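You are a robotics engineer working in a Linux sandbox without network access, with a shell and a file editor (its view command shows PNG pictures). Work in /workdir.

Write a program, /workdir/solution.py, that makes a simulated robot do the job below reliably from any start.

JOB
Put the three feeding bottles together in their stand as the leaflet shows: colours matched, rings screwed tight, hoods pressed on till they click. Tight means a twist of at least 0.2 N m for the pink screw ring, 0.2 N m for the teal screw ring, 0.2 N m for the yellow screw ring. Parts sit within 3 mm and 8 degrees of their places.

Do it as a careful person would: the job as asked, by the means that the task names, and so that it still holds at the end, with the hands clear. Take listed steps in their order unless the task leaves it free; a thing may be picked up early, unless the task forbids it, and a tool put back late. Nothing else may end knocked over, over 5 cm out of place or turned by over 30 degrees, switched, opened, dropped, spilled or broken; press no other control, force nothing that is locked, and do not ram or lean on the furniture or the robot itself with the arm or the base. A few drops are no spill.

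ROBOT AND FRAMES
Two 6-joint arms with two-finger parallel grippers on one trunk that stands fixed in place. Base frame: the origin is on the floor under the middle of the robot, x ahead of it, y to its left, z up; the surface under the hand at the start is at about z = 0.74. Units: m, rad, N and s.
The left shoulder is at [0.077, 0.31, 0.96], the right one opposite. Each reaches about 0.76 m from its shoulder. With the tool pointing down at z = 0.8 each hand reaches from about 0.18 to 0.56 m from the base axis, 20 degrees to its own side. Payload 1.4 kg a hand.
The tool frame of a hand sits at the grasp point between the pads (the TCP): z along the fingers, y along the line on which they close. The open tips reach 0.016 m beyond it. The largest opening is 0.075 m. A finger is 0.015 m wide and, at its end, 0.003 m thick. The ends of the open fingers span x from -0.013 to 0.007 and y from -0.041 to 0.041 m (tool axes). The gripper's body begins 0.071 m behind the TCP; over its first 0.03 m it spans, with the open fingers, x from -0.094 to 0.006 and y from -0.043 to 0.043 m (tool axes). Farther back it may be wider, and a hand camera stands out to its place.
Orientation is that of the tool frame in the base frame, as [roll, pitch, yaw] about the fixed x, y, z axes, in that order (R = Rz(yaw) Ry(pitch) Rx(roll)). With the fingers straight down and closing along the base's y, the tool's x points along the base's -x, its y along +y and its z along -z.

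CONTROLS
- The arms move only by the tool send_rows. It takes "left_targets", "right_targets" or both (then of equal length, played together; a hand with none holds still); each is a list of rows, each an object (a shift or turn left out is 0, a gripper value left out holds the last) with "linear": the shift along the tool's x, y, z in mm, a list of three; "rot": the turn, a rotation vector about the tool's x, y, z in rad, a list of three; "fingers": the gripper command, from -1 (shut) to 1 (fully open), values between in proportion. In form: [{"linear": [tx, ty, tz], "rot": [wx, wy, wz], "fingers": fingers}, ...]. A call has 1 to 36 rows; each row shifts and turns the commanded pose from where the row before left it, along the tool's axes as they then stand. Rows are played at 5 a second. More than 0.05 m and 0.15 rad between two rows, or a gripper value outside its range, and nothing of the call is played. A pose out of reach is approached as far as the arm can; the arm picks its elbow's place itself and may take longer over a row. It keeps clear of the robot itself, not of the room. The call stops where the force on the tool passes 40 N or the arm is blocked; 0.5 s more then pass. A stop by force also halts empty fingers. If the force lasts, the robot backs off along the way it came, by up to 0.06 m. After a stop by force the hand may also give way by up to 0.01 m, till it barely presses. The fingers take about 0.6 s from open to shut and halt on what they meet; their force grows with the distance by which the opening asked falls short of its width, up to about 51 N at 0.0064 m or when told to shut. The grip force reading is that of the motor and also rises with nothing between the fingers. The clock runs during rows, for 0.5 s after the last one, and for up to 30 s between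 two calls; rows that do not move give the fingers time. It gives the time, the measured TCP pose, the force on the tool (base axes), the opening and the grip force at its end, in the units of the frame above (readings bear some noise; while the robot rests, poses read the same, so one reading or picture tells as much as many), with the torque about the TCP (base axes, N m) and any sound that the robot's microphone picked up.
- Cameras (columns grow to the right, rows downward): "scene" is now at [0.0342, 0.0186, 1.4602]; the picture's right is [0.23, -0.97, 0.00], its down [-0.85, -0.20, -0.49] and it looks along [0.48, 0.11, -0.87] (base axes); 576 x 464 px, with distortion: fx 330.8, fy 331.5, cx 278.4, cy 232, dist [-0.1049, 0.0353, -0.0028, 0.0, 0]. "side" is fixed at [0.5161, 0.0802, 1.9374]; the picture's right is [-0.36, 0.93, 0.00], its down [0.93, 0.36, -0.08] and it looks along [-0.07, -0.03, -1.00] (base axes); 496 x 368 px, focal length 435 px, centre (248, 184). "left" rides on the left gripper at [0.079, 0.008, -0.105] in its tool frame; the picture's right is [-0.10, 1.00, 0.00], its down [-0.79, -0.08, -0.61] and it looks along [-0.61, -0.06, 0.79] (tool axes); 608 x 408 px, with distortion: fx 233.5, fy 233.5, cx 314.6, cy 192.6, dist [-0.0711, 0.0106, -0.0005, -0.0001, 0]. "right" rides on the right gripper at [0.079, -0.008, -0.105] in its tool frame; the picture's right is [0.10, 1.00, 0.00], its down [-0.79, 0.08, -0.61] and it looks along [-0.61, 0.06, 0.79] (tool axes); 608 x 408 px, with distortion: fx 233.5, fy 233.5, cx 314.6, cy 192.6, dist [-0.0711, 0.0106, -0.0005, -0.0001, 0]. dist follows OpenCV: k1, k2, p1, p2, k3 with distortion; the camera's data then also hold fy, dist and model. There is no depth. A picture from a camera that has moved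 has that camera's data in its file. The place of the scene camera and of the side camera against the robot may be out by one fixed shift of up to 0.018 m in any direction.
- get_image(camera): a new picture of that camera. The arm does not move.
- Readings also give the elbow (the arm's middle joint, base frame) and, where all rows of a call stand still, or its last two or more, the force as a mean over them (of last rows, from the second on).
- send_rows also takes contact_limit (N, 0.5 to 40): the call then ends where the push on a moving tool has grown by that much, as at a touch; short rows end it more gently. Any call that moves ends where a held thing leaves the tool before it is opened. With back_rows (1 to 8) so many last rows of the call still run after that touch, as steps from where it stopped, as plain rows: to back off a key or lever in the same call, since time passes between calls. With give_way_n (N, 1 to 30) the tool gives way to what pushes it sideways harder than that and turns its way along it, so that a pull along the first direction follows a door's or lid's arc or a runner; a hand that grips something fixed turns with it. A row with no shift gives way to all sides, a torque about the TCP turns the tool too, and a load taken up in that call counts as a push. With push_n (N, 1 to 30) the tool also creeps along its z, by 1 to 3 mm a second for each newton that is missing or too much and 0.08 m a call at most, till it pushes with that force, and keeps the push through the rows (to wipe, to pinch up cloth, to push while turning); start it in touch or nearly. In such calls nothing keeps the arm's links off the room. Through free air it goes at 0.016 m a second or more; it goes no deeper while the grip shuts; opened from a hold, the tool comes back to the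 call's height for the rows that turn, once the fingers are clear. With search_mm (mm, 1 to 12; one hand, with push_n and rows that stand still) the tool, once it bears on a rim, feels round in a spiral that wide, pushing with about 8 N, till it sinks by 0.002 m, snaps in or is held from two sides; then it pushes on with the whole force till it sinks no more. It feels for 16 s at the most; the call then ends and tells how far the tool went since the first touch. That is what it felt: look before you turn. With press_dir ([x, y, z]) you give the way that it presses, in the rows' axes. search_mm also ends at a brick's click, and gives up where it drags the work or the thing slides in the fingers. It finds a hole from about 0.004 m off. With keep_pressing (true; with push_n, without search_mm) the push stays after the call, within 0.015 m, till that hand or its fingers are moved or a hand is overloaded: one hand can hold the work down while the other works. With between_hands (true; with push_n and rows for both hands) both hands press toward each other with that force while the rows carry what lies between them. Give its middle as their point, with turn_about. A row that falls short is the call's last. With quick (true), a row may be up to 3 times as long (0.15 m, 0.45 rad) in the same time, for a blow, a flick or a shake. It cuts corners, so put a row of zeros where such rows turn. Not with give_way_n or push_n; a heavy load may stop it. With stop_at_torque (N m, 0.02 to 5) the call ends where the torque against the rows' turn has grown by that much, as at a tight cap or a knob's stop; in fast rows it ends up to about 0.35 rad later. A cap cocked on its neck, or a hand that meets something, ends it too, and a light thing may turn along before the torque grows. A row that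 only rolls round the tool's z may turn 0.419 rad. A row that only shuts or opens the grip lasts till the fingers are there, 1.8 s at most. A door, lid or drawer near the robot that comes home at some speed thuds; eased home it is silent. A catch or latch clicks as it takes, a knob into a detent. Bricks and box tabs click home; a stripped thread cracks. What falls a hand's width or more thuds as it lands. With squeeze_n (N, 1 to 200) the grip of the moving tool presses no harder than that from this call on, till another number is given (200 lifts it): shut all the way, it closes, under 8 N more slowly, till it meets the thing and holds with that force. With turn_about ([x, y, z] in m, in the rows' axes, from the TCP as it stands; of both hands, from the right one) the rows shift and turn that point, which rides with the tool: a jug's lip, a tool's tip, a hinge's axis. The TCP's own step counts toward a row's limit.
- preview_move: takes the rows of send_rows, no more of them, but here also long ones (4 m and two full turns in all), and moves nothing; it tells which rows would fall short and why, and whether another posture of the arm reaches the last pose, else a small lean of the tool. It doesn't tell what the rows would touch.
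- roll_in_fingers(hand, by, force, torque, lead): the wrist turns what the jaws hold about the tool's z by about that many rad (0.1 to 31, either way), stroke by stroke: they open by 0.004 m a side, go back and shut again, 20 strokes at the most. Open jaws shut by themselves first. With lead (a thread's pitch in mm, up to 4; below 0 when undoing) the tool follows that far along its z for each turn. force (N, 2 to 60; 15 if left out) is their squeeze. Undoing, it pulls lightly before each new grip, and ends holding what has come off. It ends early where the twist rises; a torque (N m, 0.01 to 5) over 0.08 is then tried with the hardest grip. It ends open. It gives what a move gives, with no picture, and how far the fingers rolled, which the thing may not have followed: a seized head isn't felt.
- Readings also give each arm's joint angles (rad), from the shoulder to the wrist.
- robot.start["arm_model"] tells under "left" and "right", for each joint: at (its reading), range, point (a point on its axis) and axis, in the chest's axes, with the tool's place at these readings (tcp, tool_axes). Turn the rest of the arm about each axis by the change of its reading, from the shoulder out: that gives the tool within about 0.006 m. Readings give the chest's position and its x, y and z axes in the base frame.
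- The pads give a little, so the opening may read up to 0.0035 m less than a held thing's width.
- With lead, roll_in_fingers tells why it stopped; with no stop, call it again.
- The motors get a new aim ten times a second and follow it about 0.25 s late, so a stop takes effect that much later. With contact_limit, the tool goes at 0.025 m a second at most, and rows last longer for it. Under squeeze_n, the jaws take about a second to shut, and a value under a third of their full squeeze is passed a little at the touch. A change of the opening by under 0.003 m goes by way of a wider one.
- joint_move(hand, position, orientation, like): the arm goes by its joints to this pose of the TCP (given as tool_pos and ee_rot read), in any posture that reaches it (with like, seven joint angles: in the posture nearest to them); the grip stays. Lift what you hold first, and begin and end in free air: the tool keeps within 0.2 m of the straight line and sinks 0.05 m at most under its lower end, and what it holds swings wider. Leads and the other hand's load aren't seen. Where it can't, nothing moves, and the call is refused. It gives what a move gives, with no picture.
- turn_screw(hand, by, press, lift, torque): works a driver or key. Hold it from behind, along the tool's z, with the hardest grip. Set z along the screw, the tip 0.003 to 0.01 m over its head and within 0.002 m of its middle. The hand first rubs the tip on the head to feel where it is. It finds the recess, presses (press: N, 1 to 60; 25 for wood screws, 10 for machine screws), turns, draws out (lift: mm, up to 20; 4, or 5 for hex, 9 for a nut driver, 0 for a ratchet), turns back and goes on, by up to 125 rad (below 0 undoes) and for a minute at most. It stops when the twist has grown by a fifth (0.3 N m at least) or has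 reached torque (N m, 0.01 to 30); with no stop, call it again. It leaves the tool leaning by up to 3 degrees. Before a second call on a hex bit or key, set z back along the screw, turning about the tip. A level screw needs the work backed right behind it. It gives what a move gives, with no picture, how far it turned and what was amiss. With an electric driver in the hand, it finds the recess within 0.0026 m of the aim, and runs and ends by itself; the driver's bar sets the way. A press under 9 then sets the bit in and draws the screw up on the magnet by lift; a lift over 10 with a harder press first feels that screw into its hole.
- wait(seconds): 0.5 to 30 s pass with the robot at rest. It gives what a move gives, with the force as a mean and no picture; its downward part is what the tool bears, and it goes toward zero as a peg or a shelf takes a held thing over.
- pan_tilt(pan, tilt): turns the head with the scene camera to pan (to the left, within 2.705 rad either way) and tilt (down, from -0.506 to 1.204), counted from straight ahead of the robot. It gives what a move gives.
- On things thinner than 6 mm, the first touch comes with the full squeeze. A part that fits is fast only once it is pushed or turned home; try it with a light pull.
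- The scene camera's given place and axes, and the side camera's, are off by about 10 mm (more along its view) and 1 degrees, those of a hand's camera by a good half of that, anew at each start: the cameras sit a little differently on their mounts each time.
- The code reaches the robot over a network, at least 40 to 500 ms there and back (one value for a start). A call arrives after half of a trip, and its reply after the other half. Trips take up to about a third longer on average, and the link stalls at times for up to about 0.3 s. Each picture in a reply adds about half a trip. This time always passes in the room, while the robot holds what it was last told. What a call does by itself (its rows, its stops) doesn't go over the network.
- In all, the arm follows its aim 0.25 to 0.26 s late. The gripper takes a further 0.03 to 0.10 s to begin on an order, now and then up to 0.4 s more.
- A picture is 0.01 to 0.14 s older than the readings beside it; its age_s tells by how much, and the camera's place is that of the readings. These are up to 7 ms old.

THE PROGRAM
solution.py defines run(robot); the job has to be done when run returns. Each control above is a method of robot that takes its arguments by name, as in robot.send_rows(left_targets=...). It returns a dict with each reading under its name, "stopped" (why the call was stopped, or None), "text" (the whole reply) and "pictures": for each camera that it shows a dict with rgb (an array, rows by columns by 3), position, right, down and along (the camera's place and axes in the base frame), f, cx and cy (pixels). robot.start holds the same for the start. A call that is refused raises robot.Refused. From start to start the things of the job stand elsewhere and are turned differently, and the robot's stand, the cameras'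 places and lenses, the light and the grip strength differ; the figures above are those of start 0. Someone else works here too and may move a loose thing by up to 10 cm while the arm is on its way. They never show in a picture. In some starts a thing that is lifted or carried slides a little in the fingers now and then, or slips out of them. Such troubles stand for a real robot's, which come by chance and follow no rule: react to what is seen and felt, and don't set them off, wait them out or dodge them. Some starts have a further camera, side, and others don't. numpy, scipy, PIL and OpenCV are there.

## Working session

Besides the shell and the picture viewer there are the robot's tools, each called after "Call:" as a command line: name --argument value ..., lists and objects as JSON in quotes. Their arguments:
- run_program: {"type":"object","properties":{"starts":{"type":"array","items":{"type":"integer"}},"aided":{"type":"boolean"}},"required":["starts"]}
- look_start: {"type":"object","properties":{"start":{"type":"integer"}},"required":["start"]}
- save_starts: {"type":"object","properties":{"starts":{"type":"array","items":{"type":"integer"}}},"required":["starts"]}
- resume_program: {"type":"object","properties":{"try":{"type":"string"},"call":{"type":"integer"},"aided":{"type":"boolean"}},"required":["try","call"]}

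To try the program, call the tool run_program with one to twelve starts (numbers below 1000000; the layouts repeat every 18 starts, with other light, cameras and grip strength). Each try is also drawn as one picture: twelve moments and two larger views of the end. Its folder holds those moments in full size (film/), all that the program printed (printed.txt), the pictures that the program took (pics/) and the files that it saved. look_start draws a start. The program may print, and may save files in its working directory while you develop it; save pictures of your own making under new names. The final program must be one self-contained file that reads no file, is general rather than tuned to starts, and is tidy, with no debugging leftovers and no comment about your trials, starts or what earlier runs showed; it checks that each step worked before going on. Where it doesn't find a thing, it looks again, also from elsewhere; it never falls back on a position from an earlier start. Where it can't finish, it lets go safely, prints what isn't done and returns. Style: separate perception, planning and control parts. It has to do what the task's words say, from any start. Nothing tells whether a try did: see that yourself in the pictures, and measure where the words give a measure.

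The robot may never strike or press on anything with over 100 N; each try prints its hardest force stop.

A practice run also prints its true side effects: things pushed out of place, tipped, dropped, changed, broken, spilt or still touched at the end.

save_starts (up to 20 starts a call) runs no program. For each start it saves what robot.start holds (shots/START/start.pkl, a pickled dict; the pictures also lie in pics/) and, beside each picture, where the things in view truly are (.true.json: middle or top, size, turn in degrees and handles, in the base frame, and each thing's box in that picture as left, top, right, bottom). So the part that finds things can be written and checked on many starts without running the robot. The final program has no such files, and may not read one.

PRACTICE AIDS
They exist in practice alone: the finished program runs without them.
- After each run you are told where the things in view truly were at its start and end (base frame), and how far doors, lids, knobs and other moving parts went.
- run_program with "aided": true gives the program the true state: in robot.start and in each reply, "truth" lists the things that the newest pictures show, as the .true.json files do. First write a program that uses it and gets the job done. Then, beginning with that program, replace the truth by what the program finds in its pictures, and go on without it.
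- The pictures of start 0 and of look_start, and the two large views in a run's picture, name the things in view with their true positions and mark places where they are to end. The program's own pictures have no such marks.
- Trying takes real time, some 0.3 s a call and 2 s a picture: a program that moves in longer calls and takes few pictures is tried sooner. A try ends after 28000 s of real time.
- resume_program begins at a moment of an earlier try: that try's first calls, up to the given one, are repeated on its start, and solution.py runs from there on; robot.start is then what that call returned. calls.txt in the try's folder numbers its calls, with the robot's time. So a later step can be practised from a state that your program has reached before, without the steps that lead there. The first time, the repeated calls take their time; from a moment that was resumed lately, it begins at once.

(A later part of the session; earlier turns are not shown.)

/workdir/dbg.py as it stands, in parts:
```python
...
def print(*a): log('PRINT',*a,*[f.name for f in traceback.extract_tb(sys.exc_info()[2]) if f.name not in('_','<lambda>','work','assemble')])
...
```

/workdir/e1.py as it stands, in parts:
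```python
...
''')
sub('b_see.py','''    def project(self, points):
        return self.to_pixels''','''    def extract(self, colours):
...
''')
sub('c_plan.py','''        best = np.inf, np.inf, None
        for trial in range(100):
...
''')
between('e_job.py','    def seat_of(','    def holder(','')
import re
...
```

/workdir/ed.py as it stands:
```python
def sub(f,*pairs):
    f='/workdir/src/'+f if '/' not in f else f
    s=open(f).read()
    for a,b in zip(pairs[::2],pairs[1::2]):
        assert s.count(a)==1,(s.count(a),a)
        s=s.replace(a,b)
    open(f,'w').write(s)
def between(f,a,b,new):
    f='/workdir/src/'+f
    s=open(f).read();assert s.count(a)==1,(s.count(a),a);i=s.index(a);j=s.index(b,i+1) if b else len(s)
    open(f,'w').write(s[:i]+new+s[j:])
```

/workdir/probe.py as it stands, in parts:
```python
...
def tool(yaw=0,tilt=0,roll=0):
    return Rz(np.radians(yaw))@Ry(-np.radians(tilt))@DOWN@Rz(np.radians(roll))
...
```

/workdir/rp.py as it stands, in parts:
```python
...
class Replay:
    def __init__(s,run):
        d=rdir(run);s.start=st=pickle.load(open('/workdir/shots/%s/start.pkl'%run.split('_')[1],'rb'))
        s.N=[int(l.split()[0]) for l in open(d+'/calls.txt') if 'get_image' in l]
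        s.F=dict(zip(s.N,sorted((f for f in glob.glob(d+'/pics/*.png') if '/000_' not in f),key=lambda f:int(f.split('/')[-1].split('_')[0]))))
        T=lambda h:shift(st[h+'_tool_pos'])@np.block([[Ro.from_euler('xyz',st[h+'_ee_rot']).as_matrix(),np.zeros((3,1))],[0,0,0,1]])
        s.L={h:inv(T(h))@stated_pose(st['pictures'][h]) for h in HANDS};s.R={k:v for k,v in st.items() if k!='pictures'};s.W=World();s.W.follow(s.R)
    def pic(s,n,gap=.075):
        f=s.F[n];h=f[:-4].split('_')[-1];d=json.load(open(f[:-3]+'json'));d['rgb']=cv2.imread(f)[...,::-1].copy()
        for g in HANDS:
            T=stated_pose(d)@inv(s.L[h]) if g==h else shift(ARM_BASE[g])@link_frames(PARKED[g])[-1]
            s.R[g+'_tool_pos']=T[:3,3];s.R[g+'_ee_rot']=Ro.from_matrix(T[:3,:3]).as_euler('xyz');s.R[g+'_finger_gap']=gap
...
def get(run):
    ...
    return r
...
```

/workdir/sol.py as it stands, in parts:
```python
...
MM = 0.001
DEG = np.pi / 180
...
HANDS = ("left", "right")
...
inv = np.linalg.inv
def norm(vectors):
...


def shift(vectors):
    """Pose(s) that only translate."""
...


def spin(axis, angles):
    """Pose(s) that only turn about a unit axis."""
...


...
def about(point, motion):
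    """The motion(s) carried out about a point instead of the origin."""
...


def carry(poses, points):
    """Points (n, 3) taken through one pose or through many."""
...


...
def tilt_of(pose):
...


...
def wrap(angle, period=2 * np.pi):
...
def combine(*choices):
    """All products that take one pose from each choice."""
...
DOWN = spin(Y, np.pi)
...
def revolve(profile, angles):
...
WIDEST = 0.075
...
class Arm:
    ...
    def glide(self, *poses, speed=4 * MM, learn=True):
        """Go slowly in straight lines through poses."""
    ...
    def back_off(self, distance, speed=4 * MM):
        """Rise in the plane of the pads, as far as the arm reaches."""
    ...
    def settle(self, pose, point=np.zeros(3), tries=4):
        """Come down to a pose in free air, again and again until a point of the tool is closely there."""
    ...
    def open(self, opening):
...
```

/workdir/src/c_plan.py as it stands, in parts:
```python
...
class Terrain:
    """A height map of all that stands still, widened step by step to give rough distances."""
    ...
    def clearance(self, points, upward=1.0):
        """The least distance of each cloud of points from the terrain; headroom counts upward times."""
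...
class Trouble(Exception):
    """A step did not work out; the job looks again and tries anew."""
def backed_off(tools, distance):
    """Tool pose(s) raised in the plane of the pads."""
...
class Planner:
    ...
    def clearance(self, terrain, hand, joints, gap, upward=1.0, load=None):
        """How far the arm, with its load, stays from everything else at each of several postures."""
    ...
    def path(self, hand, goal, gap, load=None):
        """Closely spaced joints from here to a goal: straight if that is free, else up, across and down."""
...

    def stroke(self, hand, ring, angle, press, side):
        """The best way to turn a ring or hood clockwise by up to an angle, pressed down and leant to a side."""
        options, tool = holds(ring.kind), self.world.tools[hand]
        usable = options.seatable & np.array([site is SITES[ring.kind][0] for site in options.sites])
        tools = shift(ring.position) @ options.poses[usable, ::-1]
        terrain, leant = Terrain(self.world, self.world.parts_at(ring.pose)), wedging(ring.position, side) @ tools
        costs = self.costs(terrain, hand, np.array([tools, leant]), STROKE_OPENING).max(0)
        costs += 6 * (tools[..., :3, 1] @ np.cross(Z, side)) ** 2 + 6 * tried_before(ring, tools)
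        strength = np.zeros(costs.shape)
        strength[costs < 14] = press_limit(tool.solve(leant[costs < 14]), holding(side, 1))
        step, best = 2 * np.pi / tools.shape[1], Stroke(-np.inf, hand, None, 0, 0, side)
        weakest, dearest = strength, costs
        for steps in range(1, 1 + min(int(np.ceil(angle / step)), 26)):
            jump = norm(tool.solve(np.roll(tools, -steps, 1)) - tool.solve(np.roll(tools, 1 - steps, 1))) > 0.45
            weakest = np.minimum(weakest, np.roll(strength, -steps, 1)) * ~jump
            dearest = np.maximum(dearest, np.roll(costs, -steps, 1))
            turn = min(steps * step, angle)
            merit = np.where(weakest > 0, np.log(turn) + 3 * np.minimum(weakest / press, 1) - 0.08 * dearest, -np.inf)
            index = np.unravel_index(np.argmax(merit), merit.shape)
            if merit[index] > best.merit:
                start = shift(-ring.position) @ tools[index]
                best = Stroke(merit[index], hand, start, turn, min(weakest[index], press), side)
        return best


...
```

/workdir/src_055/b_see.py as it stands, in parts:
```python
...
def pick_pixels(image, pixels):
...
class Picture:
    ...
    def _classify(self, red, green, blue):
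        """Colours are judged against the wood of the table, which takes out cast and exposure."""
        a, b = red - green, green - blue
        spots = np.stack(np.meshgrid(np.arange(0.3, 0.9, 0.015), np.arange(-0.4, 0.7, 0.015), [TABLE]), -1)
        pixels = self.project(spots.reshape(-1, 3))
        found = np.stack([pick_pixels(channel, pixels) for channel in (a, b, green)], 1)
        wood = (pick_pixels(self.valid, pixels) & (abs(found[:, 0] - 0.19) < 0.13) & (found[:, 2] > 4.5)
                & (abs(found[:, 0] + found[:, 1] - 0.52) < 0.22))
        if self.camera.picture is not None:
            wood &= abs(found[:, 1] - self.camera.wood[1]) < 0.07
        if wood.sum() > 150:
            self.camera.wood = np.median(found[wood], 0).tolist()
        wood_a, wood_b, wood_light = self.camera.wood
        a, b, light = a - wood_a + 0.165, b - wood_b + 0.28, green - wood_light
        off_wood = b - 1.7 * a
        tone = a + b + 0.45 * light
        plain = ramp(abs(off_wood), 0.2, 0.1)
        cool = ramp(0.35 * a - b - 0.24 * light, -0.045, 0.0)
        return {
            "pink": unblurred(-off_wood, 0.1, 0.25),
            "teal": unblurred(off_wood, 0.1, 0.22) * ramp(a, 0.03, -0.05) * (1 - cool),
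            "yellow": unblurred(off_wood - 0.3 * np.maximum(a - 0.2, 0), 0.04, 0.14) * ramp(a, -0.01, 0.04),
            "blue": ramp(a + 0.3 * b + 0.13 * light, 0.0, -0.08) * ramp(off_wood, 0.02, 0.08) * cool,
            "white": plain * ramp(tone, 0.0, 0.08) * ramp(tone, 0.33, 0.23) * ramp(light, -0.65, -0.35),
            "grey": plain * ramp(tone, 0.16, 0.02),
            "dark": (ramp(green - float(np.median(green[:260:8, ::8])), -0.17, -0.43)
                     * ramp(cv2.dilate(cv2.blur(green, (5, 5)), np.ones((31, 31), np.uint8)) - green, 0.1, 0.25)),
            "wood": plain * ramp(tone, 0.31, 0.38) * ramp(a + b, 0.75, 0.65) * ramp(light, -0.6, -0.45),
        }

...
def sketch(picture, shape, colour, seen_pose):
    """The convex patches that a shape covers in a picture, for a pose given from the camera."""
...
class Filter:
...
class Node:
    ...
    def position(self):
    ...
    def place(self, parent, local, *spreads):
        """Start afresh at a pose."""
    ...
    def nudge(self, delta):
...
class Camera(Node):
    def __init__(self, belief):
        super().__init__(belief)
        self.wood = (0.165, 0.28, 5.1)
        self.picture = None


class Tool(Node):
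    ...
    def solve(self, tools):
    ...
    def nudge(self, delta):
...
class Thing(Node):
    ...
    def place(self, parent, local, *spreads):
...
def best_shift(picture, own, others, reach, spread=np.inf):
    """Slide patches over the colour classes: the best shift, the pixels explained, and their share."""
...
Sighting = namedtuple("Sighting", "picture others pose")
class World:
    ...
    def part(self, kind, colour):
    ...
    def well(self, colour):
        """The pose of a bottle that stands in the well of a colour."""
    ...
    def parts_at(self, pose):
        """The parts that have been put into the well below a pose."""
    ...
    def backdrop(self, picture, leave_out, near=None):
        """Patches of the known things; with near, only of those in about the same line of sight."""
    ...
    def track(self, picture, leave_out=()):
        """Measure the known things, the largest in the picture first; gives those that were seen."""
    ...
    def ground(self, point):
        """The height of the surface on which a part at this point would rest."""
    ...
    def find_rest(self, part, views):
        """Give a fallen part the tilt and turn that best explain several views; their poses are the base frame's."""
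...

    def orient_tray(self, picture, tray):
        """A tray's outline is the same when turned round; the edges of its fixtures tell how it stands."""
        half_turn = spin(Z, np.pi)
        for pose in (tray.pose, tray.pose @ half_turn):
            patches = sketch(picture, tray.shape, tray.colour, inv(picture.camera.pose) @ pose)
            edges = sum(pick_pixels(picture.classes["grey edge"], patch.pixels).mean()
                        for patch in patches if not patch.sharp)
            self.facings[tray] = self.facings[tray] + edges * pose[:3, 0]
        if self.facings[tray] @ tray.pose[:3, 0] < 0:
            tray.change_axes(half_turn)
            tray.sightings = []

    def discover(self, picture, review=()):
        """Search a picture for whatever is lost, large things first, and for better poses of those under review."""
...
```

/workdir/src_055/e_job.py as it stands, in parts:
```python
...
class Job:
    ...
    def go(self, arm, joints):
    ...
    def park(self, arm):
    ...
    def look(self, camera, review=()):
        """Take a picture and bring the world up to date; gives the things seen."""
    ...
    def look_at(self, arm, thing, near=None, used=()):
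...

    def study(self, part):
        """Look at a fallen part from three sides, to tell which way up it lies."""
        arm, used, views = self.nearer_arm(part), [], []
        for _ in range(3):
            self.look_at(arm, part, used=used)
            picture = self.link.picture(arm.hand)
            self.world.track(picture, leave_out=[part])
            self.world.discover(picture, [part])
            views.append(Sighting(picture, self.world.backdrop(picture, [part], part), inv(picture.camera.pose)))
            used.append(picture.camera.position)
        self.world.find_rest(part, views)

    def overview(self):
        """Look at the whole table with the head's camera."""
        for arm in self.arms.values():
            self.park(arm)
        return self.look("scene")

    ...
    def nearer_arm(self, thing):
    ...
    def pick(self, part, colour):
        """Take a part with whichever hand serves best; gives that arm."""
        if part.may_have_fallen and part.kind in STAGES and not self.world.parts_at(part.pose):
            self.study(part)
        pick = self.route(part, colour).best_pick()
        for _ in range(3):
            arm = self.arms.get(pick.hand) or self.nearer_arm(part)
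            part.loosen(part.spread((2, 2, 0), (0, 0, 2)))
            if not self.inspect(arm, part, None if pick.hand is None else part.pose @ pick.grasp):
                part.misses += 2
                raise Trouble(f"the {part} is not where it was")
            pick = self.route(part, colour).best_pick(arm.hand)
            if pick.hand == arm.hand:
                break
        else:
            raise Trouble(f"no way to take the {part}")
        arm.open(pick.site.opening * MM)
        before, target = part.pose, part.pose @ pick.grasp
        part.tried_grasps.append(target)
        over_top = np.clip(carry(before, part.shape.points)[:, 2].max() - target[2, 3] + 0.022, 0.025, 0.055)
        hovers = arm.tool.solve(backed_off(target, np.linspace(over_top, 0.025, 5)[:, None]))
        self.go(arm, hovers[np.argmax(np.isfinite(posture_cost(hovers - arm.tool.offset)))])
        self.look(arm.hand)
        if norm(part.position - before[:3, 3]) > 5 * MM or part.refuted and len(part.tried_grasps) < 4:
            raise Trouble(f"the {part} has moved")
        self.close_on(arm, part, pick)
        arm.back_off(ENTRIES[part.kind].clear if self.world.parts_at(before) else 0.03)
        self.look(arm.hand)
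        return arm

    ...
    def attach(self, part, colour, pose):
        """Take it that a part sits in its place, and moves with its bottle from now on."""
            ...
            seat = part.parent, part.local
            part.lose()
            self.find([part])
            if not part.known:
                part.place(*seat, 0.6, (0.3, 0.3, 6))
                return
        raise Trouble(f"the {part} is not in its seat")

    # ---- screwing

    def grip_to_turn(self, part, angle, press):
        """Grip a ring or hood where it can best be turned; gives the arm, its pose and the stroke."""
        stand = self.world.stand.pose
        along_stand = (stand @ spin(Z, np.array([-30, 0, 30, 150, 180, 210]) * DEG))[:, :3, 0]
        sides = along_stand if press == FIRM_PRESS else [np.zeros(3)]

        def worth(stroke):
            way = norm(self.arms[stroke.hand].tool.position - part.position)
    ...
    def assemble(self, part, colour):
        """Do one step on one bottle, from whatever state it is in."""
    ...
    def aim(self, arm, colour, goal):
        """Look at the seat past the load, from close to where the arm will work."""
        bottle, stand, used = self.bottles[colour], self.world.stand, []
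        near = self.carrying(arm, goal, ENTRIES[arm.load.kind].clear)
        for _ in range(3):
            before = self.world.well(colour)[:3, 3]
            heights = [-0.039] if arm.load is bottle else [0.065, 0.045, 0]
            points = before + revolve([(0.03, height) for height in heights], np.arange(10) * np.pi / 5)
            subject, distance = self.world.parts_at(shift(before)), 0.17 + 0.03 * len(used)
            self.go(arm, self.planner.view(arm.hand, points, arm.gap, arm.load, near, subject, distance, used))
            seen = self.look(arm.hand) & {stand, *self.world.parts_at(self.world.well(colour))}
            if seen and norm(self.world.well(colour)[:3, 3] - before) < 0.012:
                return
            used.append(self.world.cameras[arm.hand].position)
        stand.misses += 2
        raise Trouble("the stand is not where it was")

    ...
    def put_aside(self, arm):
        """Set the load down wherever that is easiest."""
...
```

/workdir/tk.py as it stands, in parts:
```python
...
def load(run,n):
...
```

```bash
cd /workdir; python3 - <<'E'
from ed import *
between('b_see.py','''        wood = (pick_pixels(self.valid, pixels) & (abs(found''','''        a, b, light = a - wood_a''','''        self.camera.learn_wood(found[pick_pixels(self.valid, pixels)])
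        wood_a, wood_b, wood_light = self.camera.wood
''')
sub('b_see.py','''        self.wood = (0.165, 0.28, 5.1)
        self.picture = None
''','''        self.wood, self.table_colours = (0.165, 0.28, 5.1), np.zeros((0, 3))
        self.picture = None

    def learn_wood(self, colours):
        """Take the look of wood from colours found on the table top; it is the warmest large share of all so far."""
        if len(colours) > 150:
            self.table_colours = np.r_[self.table_colours, colours][:15000]
            by_warmth = self.table_colours[np.argsort(self.table_colours[:, :2].sum(1))]
            a, b, light = (colours - np.median(by_warmth[len(by_warmth) * 6 // 10:], 0)).T
            wood = (abs(a) < 0.13) & (abs(b) < 0.07) & (a + b > -0.13) & (light > -0.45)
            if wood.sum() > 150:
                self.wood = np.median(colours[wood], 0).tolist()
''','''    def orient_tray(self''','''    def find_lean(self, bottle, views):
        """The motion by which a bottle has got cocked in its well, or None if the views do not clearly show one."""
        family = [part for part in self.parts_at(bottle.pose) if part.colour == bottle.colour]

        def explained(motion):
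            sketches = [[patch for part in family for patch in
                         sketch(view.picture, part.shape, part.colour, view.pose @ motion @ part.pose)]
                        for view in views]
            return sum(best_shift(view.picture, own, view.others, 4)[1] for view, own in zip(views, sketches) if own)

        rim = np.r_[bottle.position[:2], self.ground(bottle.position)]
        lean = max((about(rim, spin(axis, tilt)) @ shift(0.03 * tilt * Z) for tilt in np.array([14, 20, 26]) * DEG
                    for axis in revolve([(1, 0)], np.arange(0, 360, 12) * DEG)), key=explained)
        return lean if explained(lean) > 1.4 * max(explained(np.eye(4)), 500) else None

    def orient_tray(self''')
sub('c_plan.py','''    def stroke(self, hand''','''    def nudge(self, bottle, lean):
        """The hand, and its first and last pose, for pushing a cocked bottle upright with shut fingers."""
        top = max((part for part in self.world.parts_at(bottle.pose) if part.colour == bottle.colour),
                  key=lambda part: part.position[2])
        point = top.position if top.kind in ("ring", "hood") else bottle.position + 0.045 * Z
        away = (carry(lean, point)[0] - point) * (1, 1, 0)
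        ways = list(product(carry(spin(Z, np.array([-20, 0, 20]) * DEG), away)[:, 0], np.arange(28, 50, 4) * MM))
        turns = combine(spin(Z, np.arange(-90, 91, 30) * DEG), spin(Y, np.arange(0, -50, -12) * DEG), DOWN,
                        spin(Z, np.arange(-90, 91, 45) * DEG), shift(-12 * MM * Z))
        last = shift(np.array([point + way / norm(way) * distance for way, distance in ways]))[:, None] @ turns
        first = shift(1.3 * away) @ last
        upright, cocked = Terrain(self.world), Terrain(self.world, cocked=(bottle, lean))
        costs = np.array([self.costs(upright, hand, last, 0) + self.costs(cocked, hand, first, 0) for hand in HANDS])
        costs += np.array([[600 * distance + 300 * norm(way - away)] for way, distance in ways])
        if not np.isfinite(costs).any():
            raise Trouble(f"no way to straighten the {bottle}")
        hand, *index = np.unravel_index(np.argmin(costs), costs.shape)
        return HANDS[hand], first[tuple(index)], last[tuple(index)]

    def stroke(self, hand''')
E
python3 - <<'E'
import sys;sys.path.insert(0,'/workdir')
from ed import *
# the planner sees the cocked bottle through the world itself
between('c_plan.py','    def nudge(self, bottle, lean):','    def stroke(self, hand','''    def nudge(self, upright, point, away):
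        """The hand, and its first and last pose, to push a point of a cocked bottle back with shut fingers."""
        ways = list(product(carry(spin(Z, np.array([-20, 0, 20]) * DEG), away)[:, 0], np.arange(28, 50, 4) * MM))
        turns = combine(spin(Z, np.arange(-90, 91, 30) * DEG), spin(Y, np.arange(0, -50, -12) * DEG), DOWN,
                        spin(Z, np.arange(-90, 91, 45) * DEG), shift(-12 * MM * Z))
        last = shift(np.array([point + way / norm(way) * distance for way, distance in ways]))[:, None] @ turns
        first, cocked = shift(1.3 * away) @ last, Terrain(self.world)
        costs = np.array([self.costs(upright, hand, last, 0) + self.costs(cocked, hand, first, 0) for hand in HANDS])
        costs += np.array([[600 * distance + 300 * norm(way - away)] for way, distance in ways])
        if not np.isfinite(costs).any():
            raise Trouble("no way to straighten the bottle")
        hand, *index = np.unravel_index(np.argmin(costs), costs.shape)
        return HANDS[hand], first[tuple(index)], last[tuple(index)]

''')
between('e_job.py','    def study(self, part):','    def overview(self):','''    def views(self, arm, parts):
        """Pictures of parts from three sides, each with all else that it shows."""
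        used, views = [], []
        for _ in range(3):
            self.look_at(arm, parts[0], used=used)
            picture = self.link.picture(arm.hand)
            self.world.track(picture, leave_out=parts)
            self.world.discover(picture, parts)
            views.append(Sighting(picture, self.world.backdrop(picture, parts), inv(picture.camera.pose)))
            used.append(picture.camera.position)
        return views

''')
sub('e_job.py','''            self.study(part)
''','''            self.world.find_rest(part, self.views(self.nearer_arm(part), [part]))
''','''    # ---- screwing
''','''    def check_upright(self, arm, colour):
        """Look whether a bottle has got cocked in its well; if so, push it back, and have the step begun anew."""
        bottle, stand = self.bottles[colour], self.world.stand
        parts, pose, upright = self.world.parts_at(bottle.pose), bottle.pose, Terrain(self.world)
        lean = self.world.find_lean(bottle, self.views(arm, parts))
        if lean is None:
            return
        point = parts[-1].position if parts[-1].kind in ("ring", "hood") else bottle.position + 0.045 * Z
        bottle.place(stand, inv(stand.pose) @ lean @ pose, 3, 3)
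        try:
            if arm.load:
                self.put_aside(arm)
            hand, first, last = self.planner.nudge(upright, point, (carry(lean, point)[0] - point) * (1, 1, 0))
            arm = self.arms[hand]
            arm.open(0)
            self.go(arm, arm.tool.solve(backed_off(first, 0.03)))
            arm.settle(first, tries=1)
            arm.glide(last, learn=False)
            arm.back_off(0.07)
        finally:
            self.attach(bottle, colour, pose)
        self.park(arm)
        arm.open(WIDEST)
        raise Trouble(f"the {bottle} was cocked in its well")

    # ---- screwing
''','''                break
            used.append(picture.camera.position)
        return wrap(''','''                break
            used.append(picture.camera.position)
        else:
            self.check_upright(arm, colour)
        return wrap(''','''            seen = self.look(arm.hand) & {stand, *self.world.parts_at(self.world.well(colour))}
''','''            seen = self.look(arm.hand) & {stand, *subject}
            if seen == {stand} and any(part.refuted for part in subject[1:]):
                self.check_upright(arm, colour)
''')
E
python3 build.py >/dev/null; cat > t80.py <<'E'
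from rp import *
import time
r=get('055_162');W=r.W;r.assemble(18)
for c in W.cameras.values(): c.table_colours=np.zeros((0,3))
def V(ns,c):
    ps=W.parts_at(W.well(c));o=[]
    for n in ns: p=r.pic(n,.07);W.track(p,leave_out=ps+W.parts_at(W.well('yellow')));o.append(Sighting(p,W.backdrop(p,ps),inv(p.camera.pose)))
    return o
for ns,c in(((852,854,857),'yellow'),((867,869,871),'yellow'),((880,882,884),'yellow'),((849,857,867),'teal'),((846,849),'pink')):
    t0=time.time();b=W.part('bottle',c);l=W.find_lean(b,V(ns,c));print(ns,c,None if l is None else (tilt_of(l)/DEG,np.arctan2(l[1,2],l[0,2])/DEG),'%.1fs'%(time.time()-t0))
b=W.part('bottle','yellow');pose=b.pose;up=Terrain(W);pt=W.part('hood','yellow').position;rim=np.r_[b.position[:2],.768]
for az in range(-50,310,60):
    l=about(rim,spin(spin(Z,az*DEG)[:3,1],.35))@shift(.01*Z);b.place(W.stand,inv(W.stand.pose)@l@pose,3,3)
    try: h,f,e=Planner(W).nudge(up,pt,(carry(l,pt)[0]-pt)*(1,1,0));print(az,h,(f[:3,3]-pt)*1000,(e[:3,3]-pt)*1000,int(180-tilt_of(e)/DEG),Planner(W).clearance(up,h,W.tools[h].solve(e)[None],0)*1000)
    except Trouble as x: print(az,x)
E
python3 t80.py & cat > t81.py <<'E'
from tk import *
O=pickle.load(open('/tmp/wood.pkl','rb'));D=[]
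for r,L in O.items():
    for cam in('scene','left','right'):
        w=np.array((.165,.28,5.1));first=True;C=Camera(Filter())
        for c,f in L:
            if c!=cam: continue
            k=(abs(f[:,0]-.19)<.13)&(f[:,2]>4.5)&(abs(f[:,0]+f[:,1]-.52)<.22)
            if not first: k&=abs(f[:,1]-w[1])<.07
            if k.sum()>150: w=np.median(f[k],0)
            first=False;C.learn_wood(f);d=(np.array(C.wood)-w)*100
            if len(f)>150: D.append(d)
            if abs(d[:2]).max()>1 or abs(d[2])>4: print(r,cam,len(f),k.sum(),w*100,d)
print(len(D),np.percentile(D,(1,50,99),axis=0))
E
python3 t81.py; wait
```

```text
047_start105 right 2405 477 [ 22.5  33.3 499.8] [ 1.2  2.  -2.4]
047_start107 right 2433 588 [ 12.2  23.8 502.6] [-0.8 -1.4  1.6]
047_start92 left 1912 318 [ 14.8  24.5 489.9] [-0.5 -1.1  0.8]
047_start97 left 2063 294 [ 15.   23.6 497.6] [-1.2 -2.3  2.3]
047_start98 left 1891 345 [ 16.7  23.2 499.1] [-1.  -1.4  1.4]
049_start122 left 1890 202 [ 18.3  23.4 508.9] [-1.5 -2.7  4.7]
052_start140 left 1898 314 [ 16.9  23.4 504.1] [-1.1 -0.9  0.2]
052_start142 left 1803 359 [ 18.5  23.3 517.2] [-0.4 -1.1  0. ]
052_start142 right 2552 435 [ 16.6  22.6 500. ] [-1.  -1.7  1.8]
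055_start155 scene 3034 113 [ 16.5  28.  510. ] [ -9.8 -10.   10.6]
055_start157 left 2126 387 [ 15.3  22.8 516.4] [-0.5 -1.2  1.1]
444 [[-1.  -1.4 -1.2]
 [ 0.   0.   0. ]
 [ 0.2  0.4  1.5]]
(852, 854, 857) yellow (np.float64(19.999999999999993), np.float64(-66.0)) 1.5s
(867, 869, 871) yellow (np.float64(25.999999999999996), np.float64(-54.0)) 1.4s
(880, 882, 884) yellow (np.float64(19.999999999999993), np.float64(-54.00000000000001)) 1.3s
(849, 857, 867) teal None 1.3s
(846, 849) pink None 1.0s
-50 left [ 47.1 -92.3   8. ] [  7.5 -45.1   8. ] 48 [6.]
10 no way to straighten the bottle
70 left [44.9 99.3  8. ] [23.8 41.4  8. ] 48 [11.]
130 left [-57.5  87.2  11. ] [-17.9  40.   11. ] 24 [11.]
190 left [-102.5   -3.7   11.7] [-41.9   6.9  11.7] 11 [11.]
250 left [-54.5 -84.    8. ] [-33.4 -26.2   8. ] 48 [6.]
```

```bash
cd /workdir && diff -r src_055 src; ls; md5sum solution.py final_055.py
```

```text
diff -r src_055/b_see.py src/b_see.py
59,64c59
<         wood = (pick_pixels(self.valid, pixels) & (abs(found[:, 0] - 0.19) < 0.13) & (found[:, 2] > 4.5)
<                 & (abs(found[:, 0] + found[:, 1] - 0.52) < 0.22))
<         if self.camera.picture is not None:
<             wood &= abs(found[:, 1] - self.camera.wood[1]) < 0.07
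<         if wood.sum() > 150:
<             self.camera.wood = np.median(found[wood], 0).tolist()
---
>         self.camera.learn_wood(found[pick_pixels(self.valid, pixels)])
225c220
<         self.wood = (0.165, 0.28, 5.1)
---
>         self.wood, self.table_colours = (0.165, 0.28, 5.1), np.zeros((0, 3))
227a223,232
>     def learn_wood(self, colours):
>         """Take the look of wood from colours found on the table top; it is the warmest large share of all so far."""
>         if len(colours) > 150:
>             self.table_colours = np.r_[self.table_colours, colours][:15000]
>             by_warmth = self.table_colours[np.argsort(self.table_colours[:, :2].sum(1))]
>             a, b, light = (colours - np.median(by_warmth[len(by_warmth) * 6 // 10:], 0)).T
>             wood = (abs(a) < 0.13) & (abs(b) < 0.07) & (a + b > -0.13) & (light > -0.45)
>             if wood.sum() > 150:
>                 self.wood = np.median(colours[wood], 0).tolist()
> 
930a936,950
> 
>     def find_lean(self, bottle, views):
>         """The motion by which a bottle has got cocked in its well, or None if the views do not clearly show one."""
>         family = [part for part in self.parts_at(bottle.pose) if part.colour == bottle.colour]
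> 
>         def explained(motion):
>             sketches = [[patch for part in family for patch in
>                          sketch(view.picture, part.shape, part.colour, view.pose @ motion @ part.pose)]
>                         for view in views]
>             return sum(best_shift(view.picture, own, view.others, 4)[1] for view, own in zip(views, sketches) if own)
> 
>         rim = np.r_[bottle.position[:2], self.ground(bottle.position)]
>         lean = max((about(rim, spin(axis, tilt)) @ shift(0.03 * tilt * Z) for tilt in np.array([14, 20, 26]) * DEG
>                     for axis in revolve([(1, 0)], np.arange(0, 360, 12) * DEG)), key=explained)
>         return lean if explained(lean) > 1.4 * max(explained(np.eye(4)), 500) else None
diff -r src_055/c_plan.py src/c_plan.py
405a406,419
>     def nudge(self, upright, point, away):
>         """The hand, and its first and last pose, to push a point of a cocked bottle back with shut fingers."""
>         ways = list(product(carry(spin(Z, np.array([-20, 0, 20]) * DEG), away)[:, 0], np.arange(28, 50, 4) * MM))
>         turns = combine(spin(Z, np.arange(-90, 91, 30) * DEG), spin(Y, np.arange(0, -50, -12) * DEG), DOWN,
>                         spin(Z, np.arange(-90, 91, 45) * DEG), shift(-12 * MM * Z))
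>         last = shift(np.array([point + way / norm(way) * distance for way, distance in ways]))[:, None] @ turns
>         first, cocked = shift(1.3 * away) @ last, Terrain(self.world)
>         costs = np.array([self.costs(upright, hand, last, 0) + self.costs(cocked, hand, first, 0) for hand in HANDS])
>         costs += np.array([[600 * distance + 300 * norm(way - away)] for way, distance in ways])
>         if not np.isfinite(costs).any():
>             raise Trouble("no way to straighten the bottle")
>         hand, *index = np.unravel_index(np.argmin(costs), costs.shape)
>         return HANDS[hand], first[tuple(index)], last[tuple(index)]
> 
diff -r src_055/e_job.py src/e_job.py
66,68c66,68
<     def study(self, part):
<         """Look at a fallen part from three sides, to tell which way up it lies."""
<         arm, used, views = self.nearer_arm(part), [], []
---
>     def views(self, arm, parts):
>         """Pictures of parts from three sides, each with all else that it shows."""
>         used, views = [], []
70c70
<             self.look_at(arm, part, used=used)
---
>             self.look_at(arm, parts[0], used=used)
72,74c72,74
<             self.world.track(picture, leave_out=[part])
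<             self.world.discover(picture, [part])
<             views.append(Sighting(picture, self.world.backdrop(picture, [part], part), inv(picture.camera.pose)))
---
>             self.world.track(picture, leave_out=parts)
>             self.world.discover(picture, parts)
>             views.append(Sighting(picture, self.world.backdrop(picture, parts), inv(picture.camera.pose)))
76c76
<         self.world.find_rest(part, views)
---
>         return views
147c147
<             self.study(part)
---
>             self.world.find_rest(part, self.views(self.nearer_arm(part), [part]))
324a325,349
>     def check_upright(self, arm, colour):
>         """Look whether a bottle has got cocked in its well; if so, push it back, and have the step begun anew."""
>         bottle, stand = self.bottles[colour], self.world.stand
>         parts, pose, upright = self.world.parts_at(bottle.pose), bottle.pose, Terrain(self.world)
>         lean = self.world.find_lean(bottle, self.views(arm, parts))
>         if lean is None:
>             return
>         point = parts[-1].position if parts[-1].kind in ("ring", "hood") else bottle.position + 0.045 * Z
>         bottle.place(stand, inv(stand.pose) @ lean @ pose, 3, 3)
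>         try:
>             if arm.load:
>                 self.put_aside(arm)
>             hand, first, last = self.planner.nudge(upright, point, (carry(lean, point)[0] - point) * (1, 1, 0))
>             arm = self.arms[hand]
>             arm.open(0)
>             self.go(arm, arm.tool.solve(backed_off(first, 0.03)))
>             arm.settle(first, tries=1)
>             arm.glide(last, learn=False)
>             arm.back_off(0.07)
>         finally:
>             self.attach(bottle, colour, pose)
>         self.park(arm)
>         arm.open(WIDEST)
>         raise Trouble(f"the {bottle} was cocked in its well")
> 
409a435,436
>         else:
>             self.check_upright(arm, colour)
490c517,519
<             seen = self.look(arm.hand) & {stand, *self.world.parts_at(self.world.well(colour))}
---
>             seen = self.look(arm.hand) & {stand, *subject}
>             if seen == {stand} and any(part.refuted for part in subject[1:]):
>                 self.check_upright(arm, colour)
__pycache__
all10.sh
ba0.pkl
ba14.pkl
build.py
cal.py
cfg.json
dbg.py
dv.py
e1.py
e2.py
e3.py
ed.py
endm.py
ex.py
fallback_038.py
final_051.py
final_055.py
fit0.pkl
fit14.pkl
geo.py
hp.py
ih.py
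kin.py
lg.sh
m1.py
m2.py
m3.py
m4.py
m5.py
m6.py
m7.py
m8.py
m9.py
mock.py
mont.py
mv.py
off.py
og.py
par.sh
par2.sh
pics
pp.py
probe.py
ps.py
rp.py
runs
scr.py
sh.py
shots
sm.sh
sol.py
solution.py
src
src_035
src_036
src_038
src_039
src_046
src_047
src_049
src_051
src_054
src_055
start0
t1.py
t10.py
t11.py
t12.py
t13.py
t14.py
t15.py
t16.py
t17.py
t18.py
t19.py
t2.py
t20.py
t21.py
t22.py
t23.py
t24.py
t3.py
t30.py
t31.py
t32.py
t33.py
t34.py
t35.py
t36.py
t37.py
t38.py
t39.py
t4.py
t40.py
t41.py
t42.py
t43.py
t44.py
t45.py
t46.py
t47.py
t5.py
t50.py
t51.py
t52.py
t53.py
t54.py
t55.py
t56.py
t6.py
t60.py
t61.py
t62.py
t63.py
t64.py
t7.py
t70.py
t71.py
t72.py
t73.py
t74.py
t75.py
t76.py
t77.py
t78.py
t79.py
t8.py
t80.py
t81.py
t9.py
th.pkl
tk.py
tr.py
v
x1.py
x2.py
x3.py
x4.py
x5.py
522e45eefe685bd6819efdfe8d6a5cc4  solution.py
522e45eefe685bd6819efdfe8d6a5cc4  final_055.py
```

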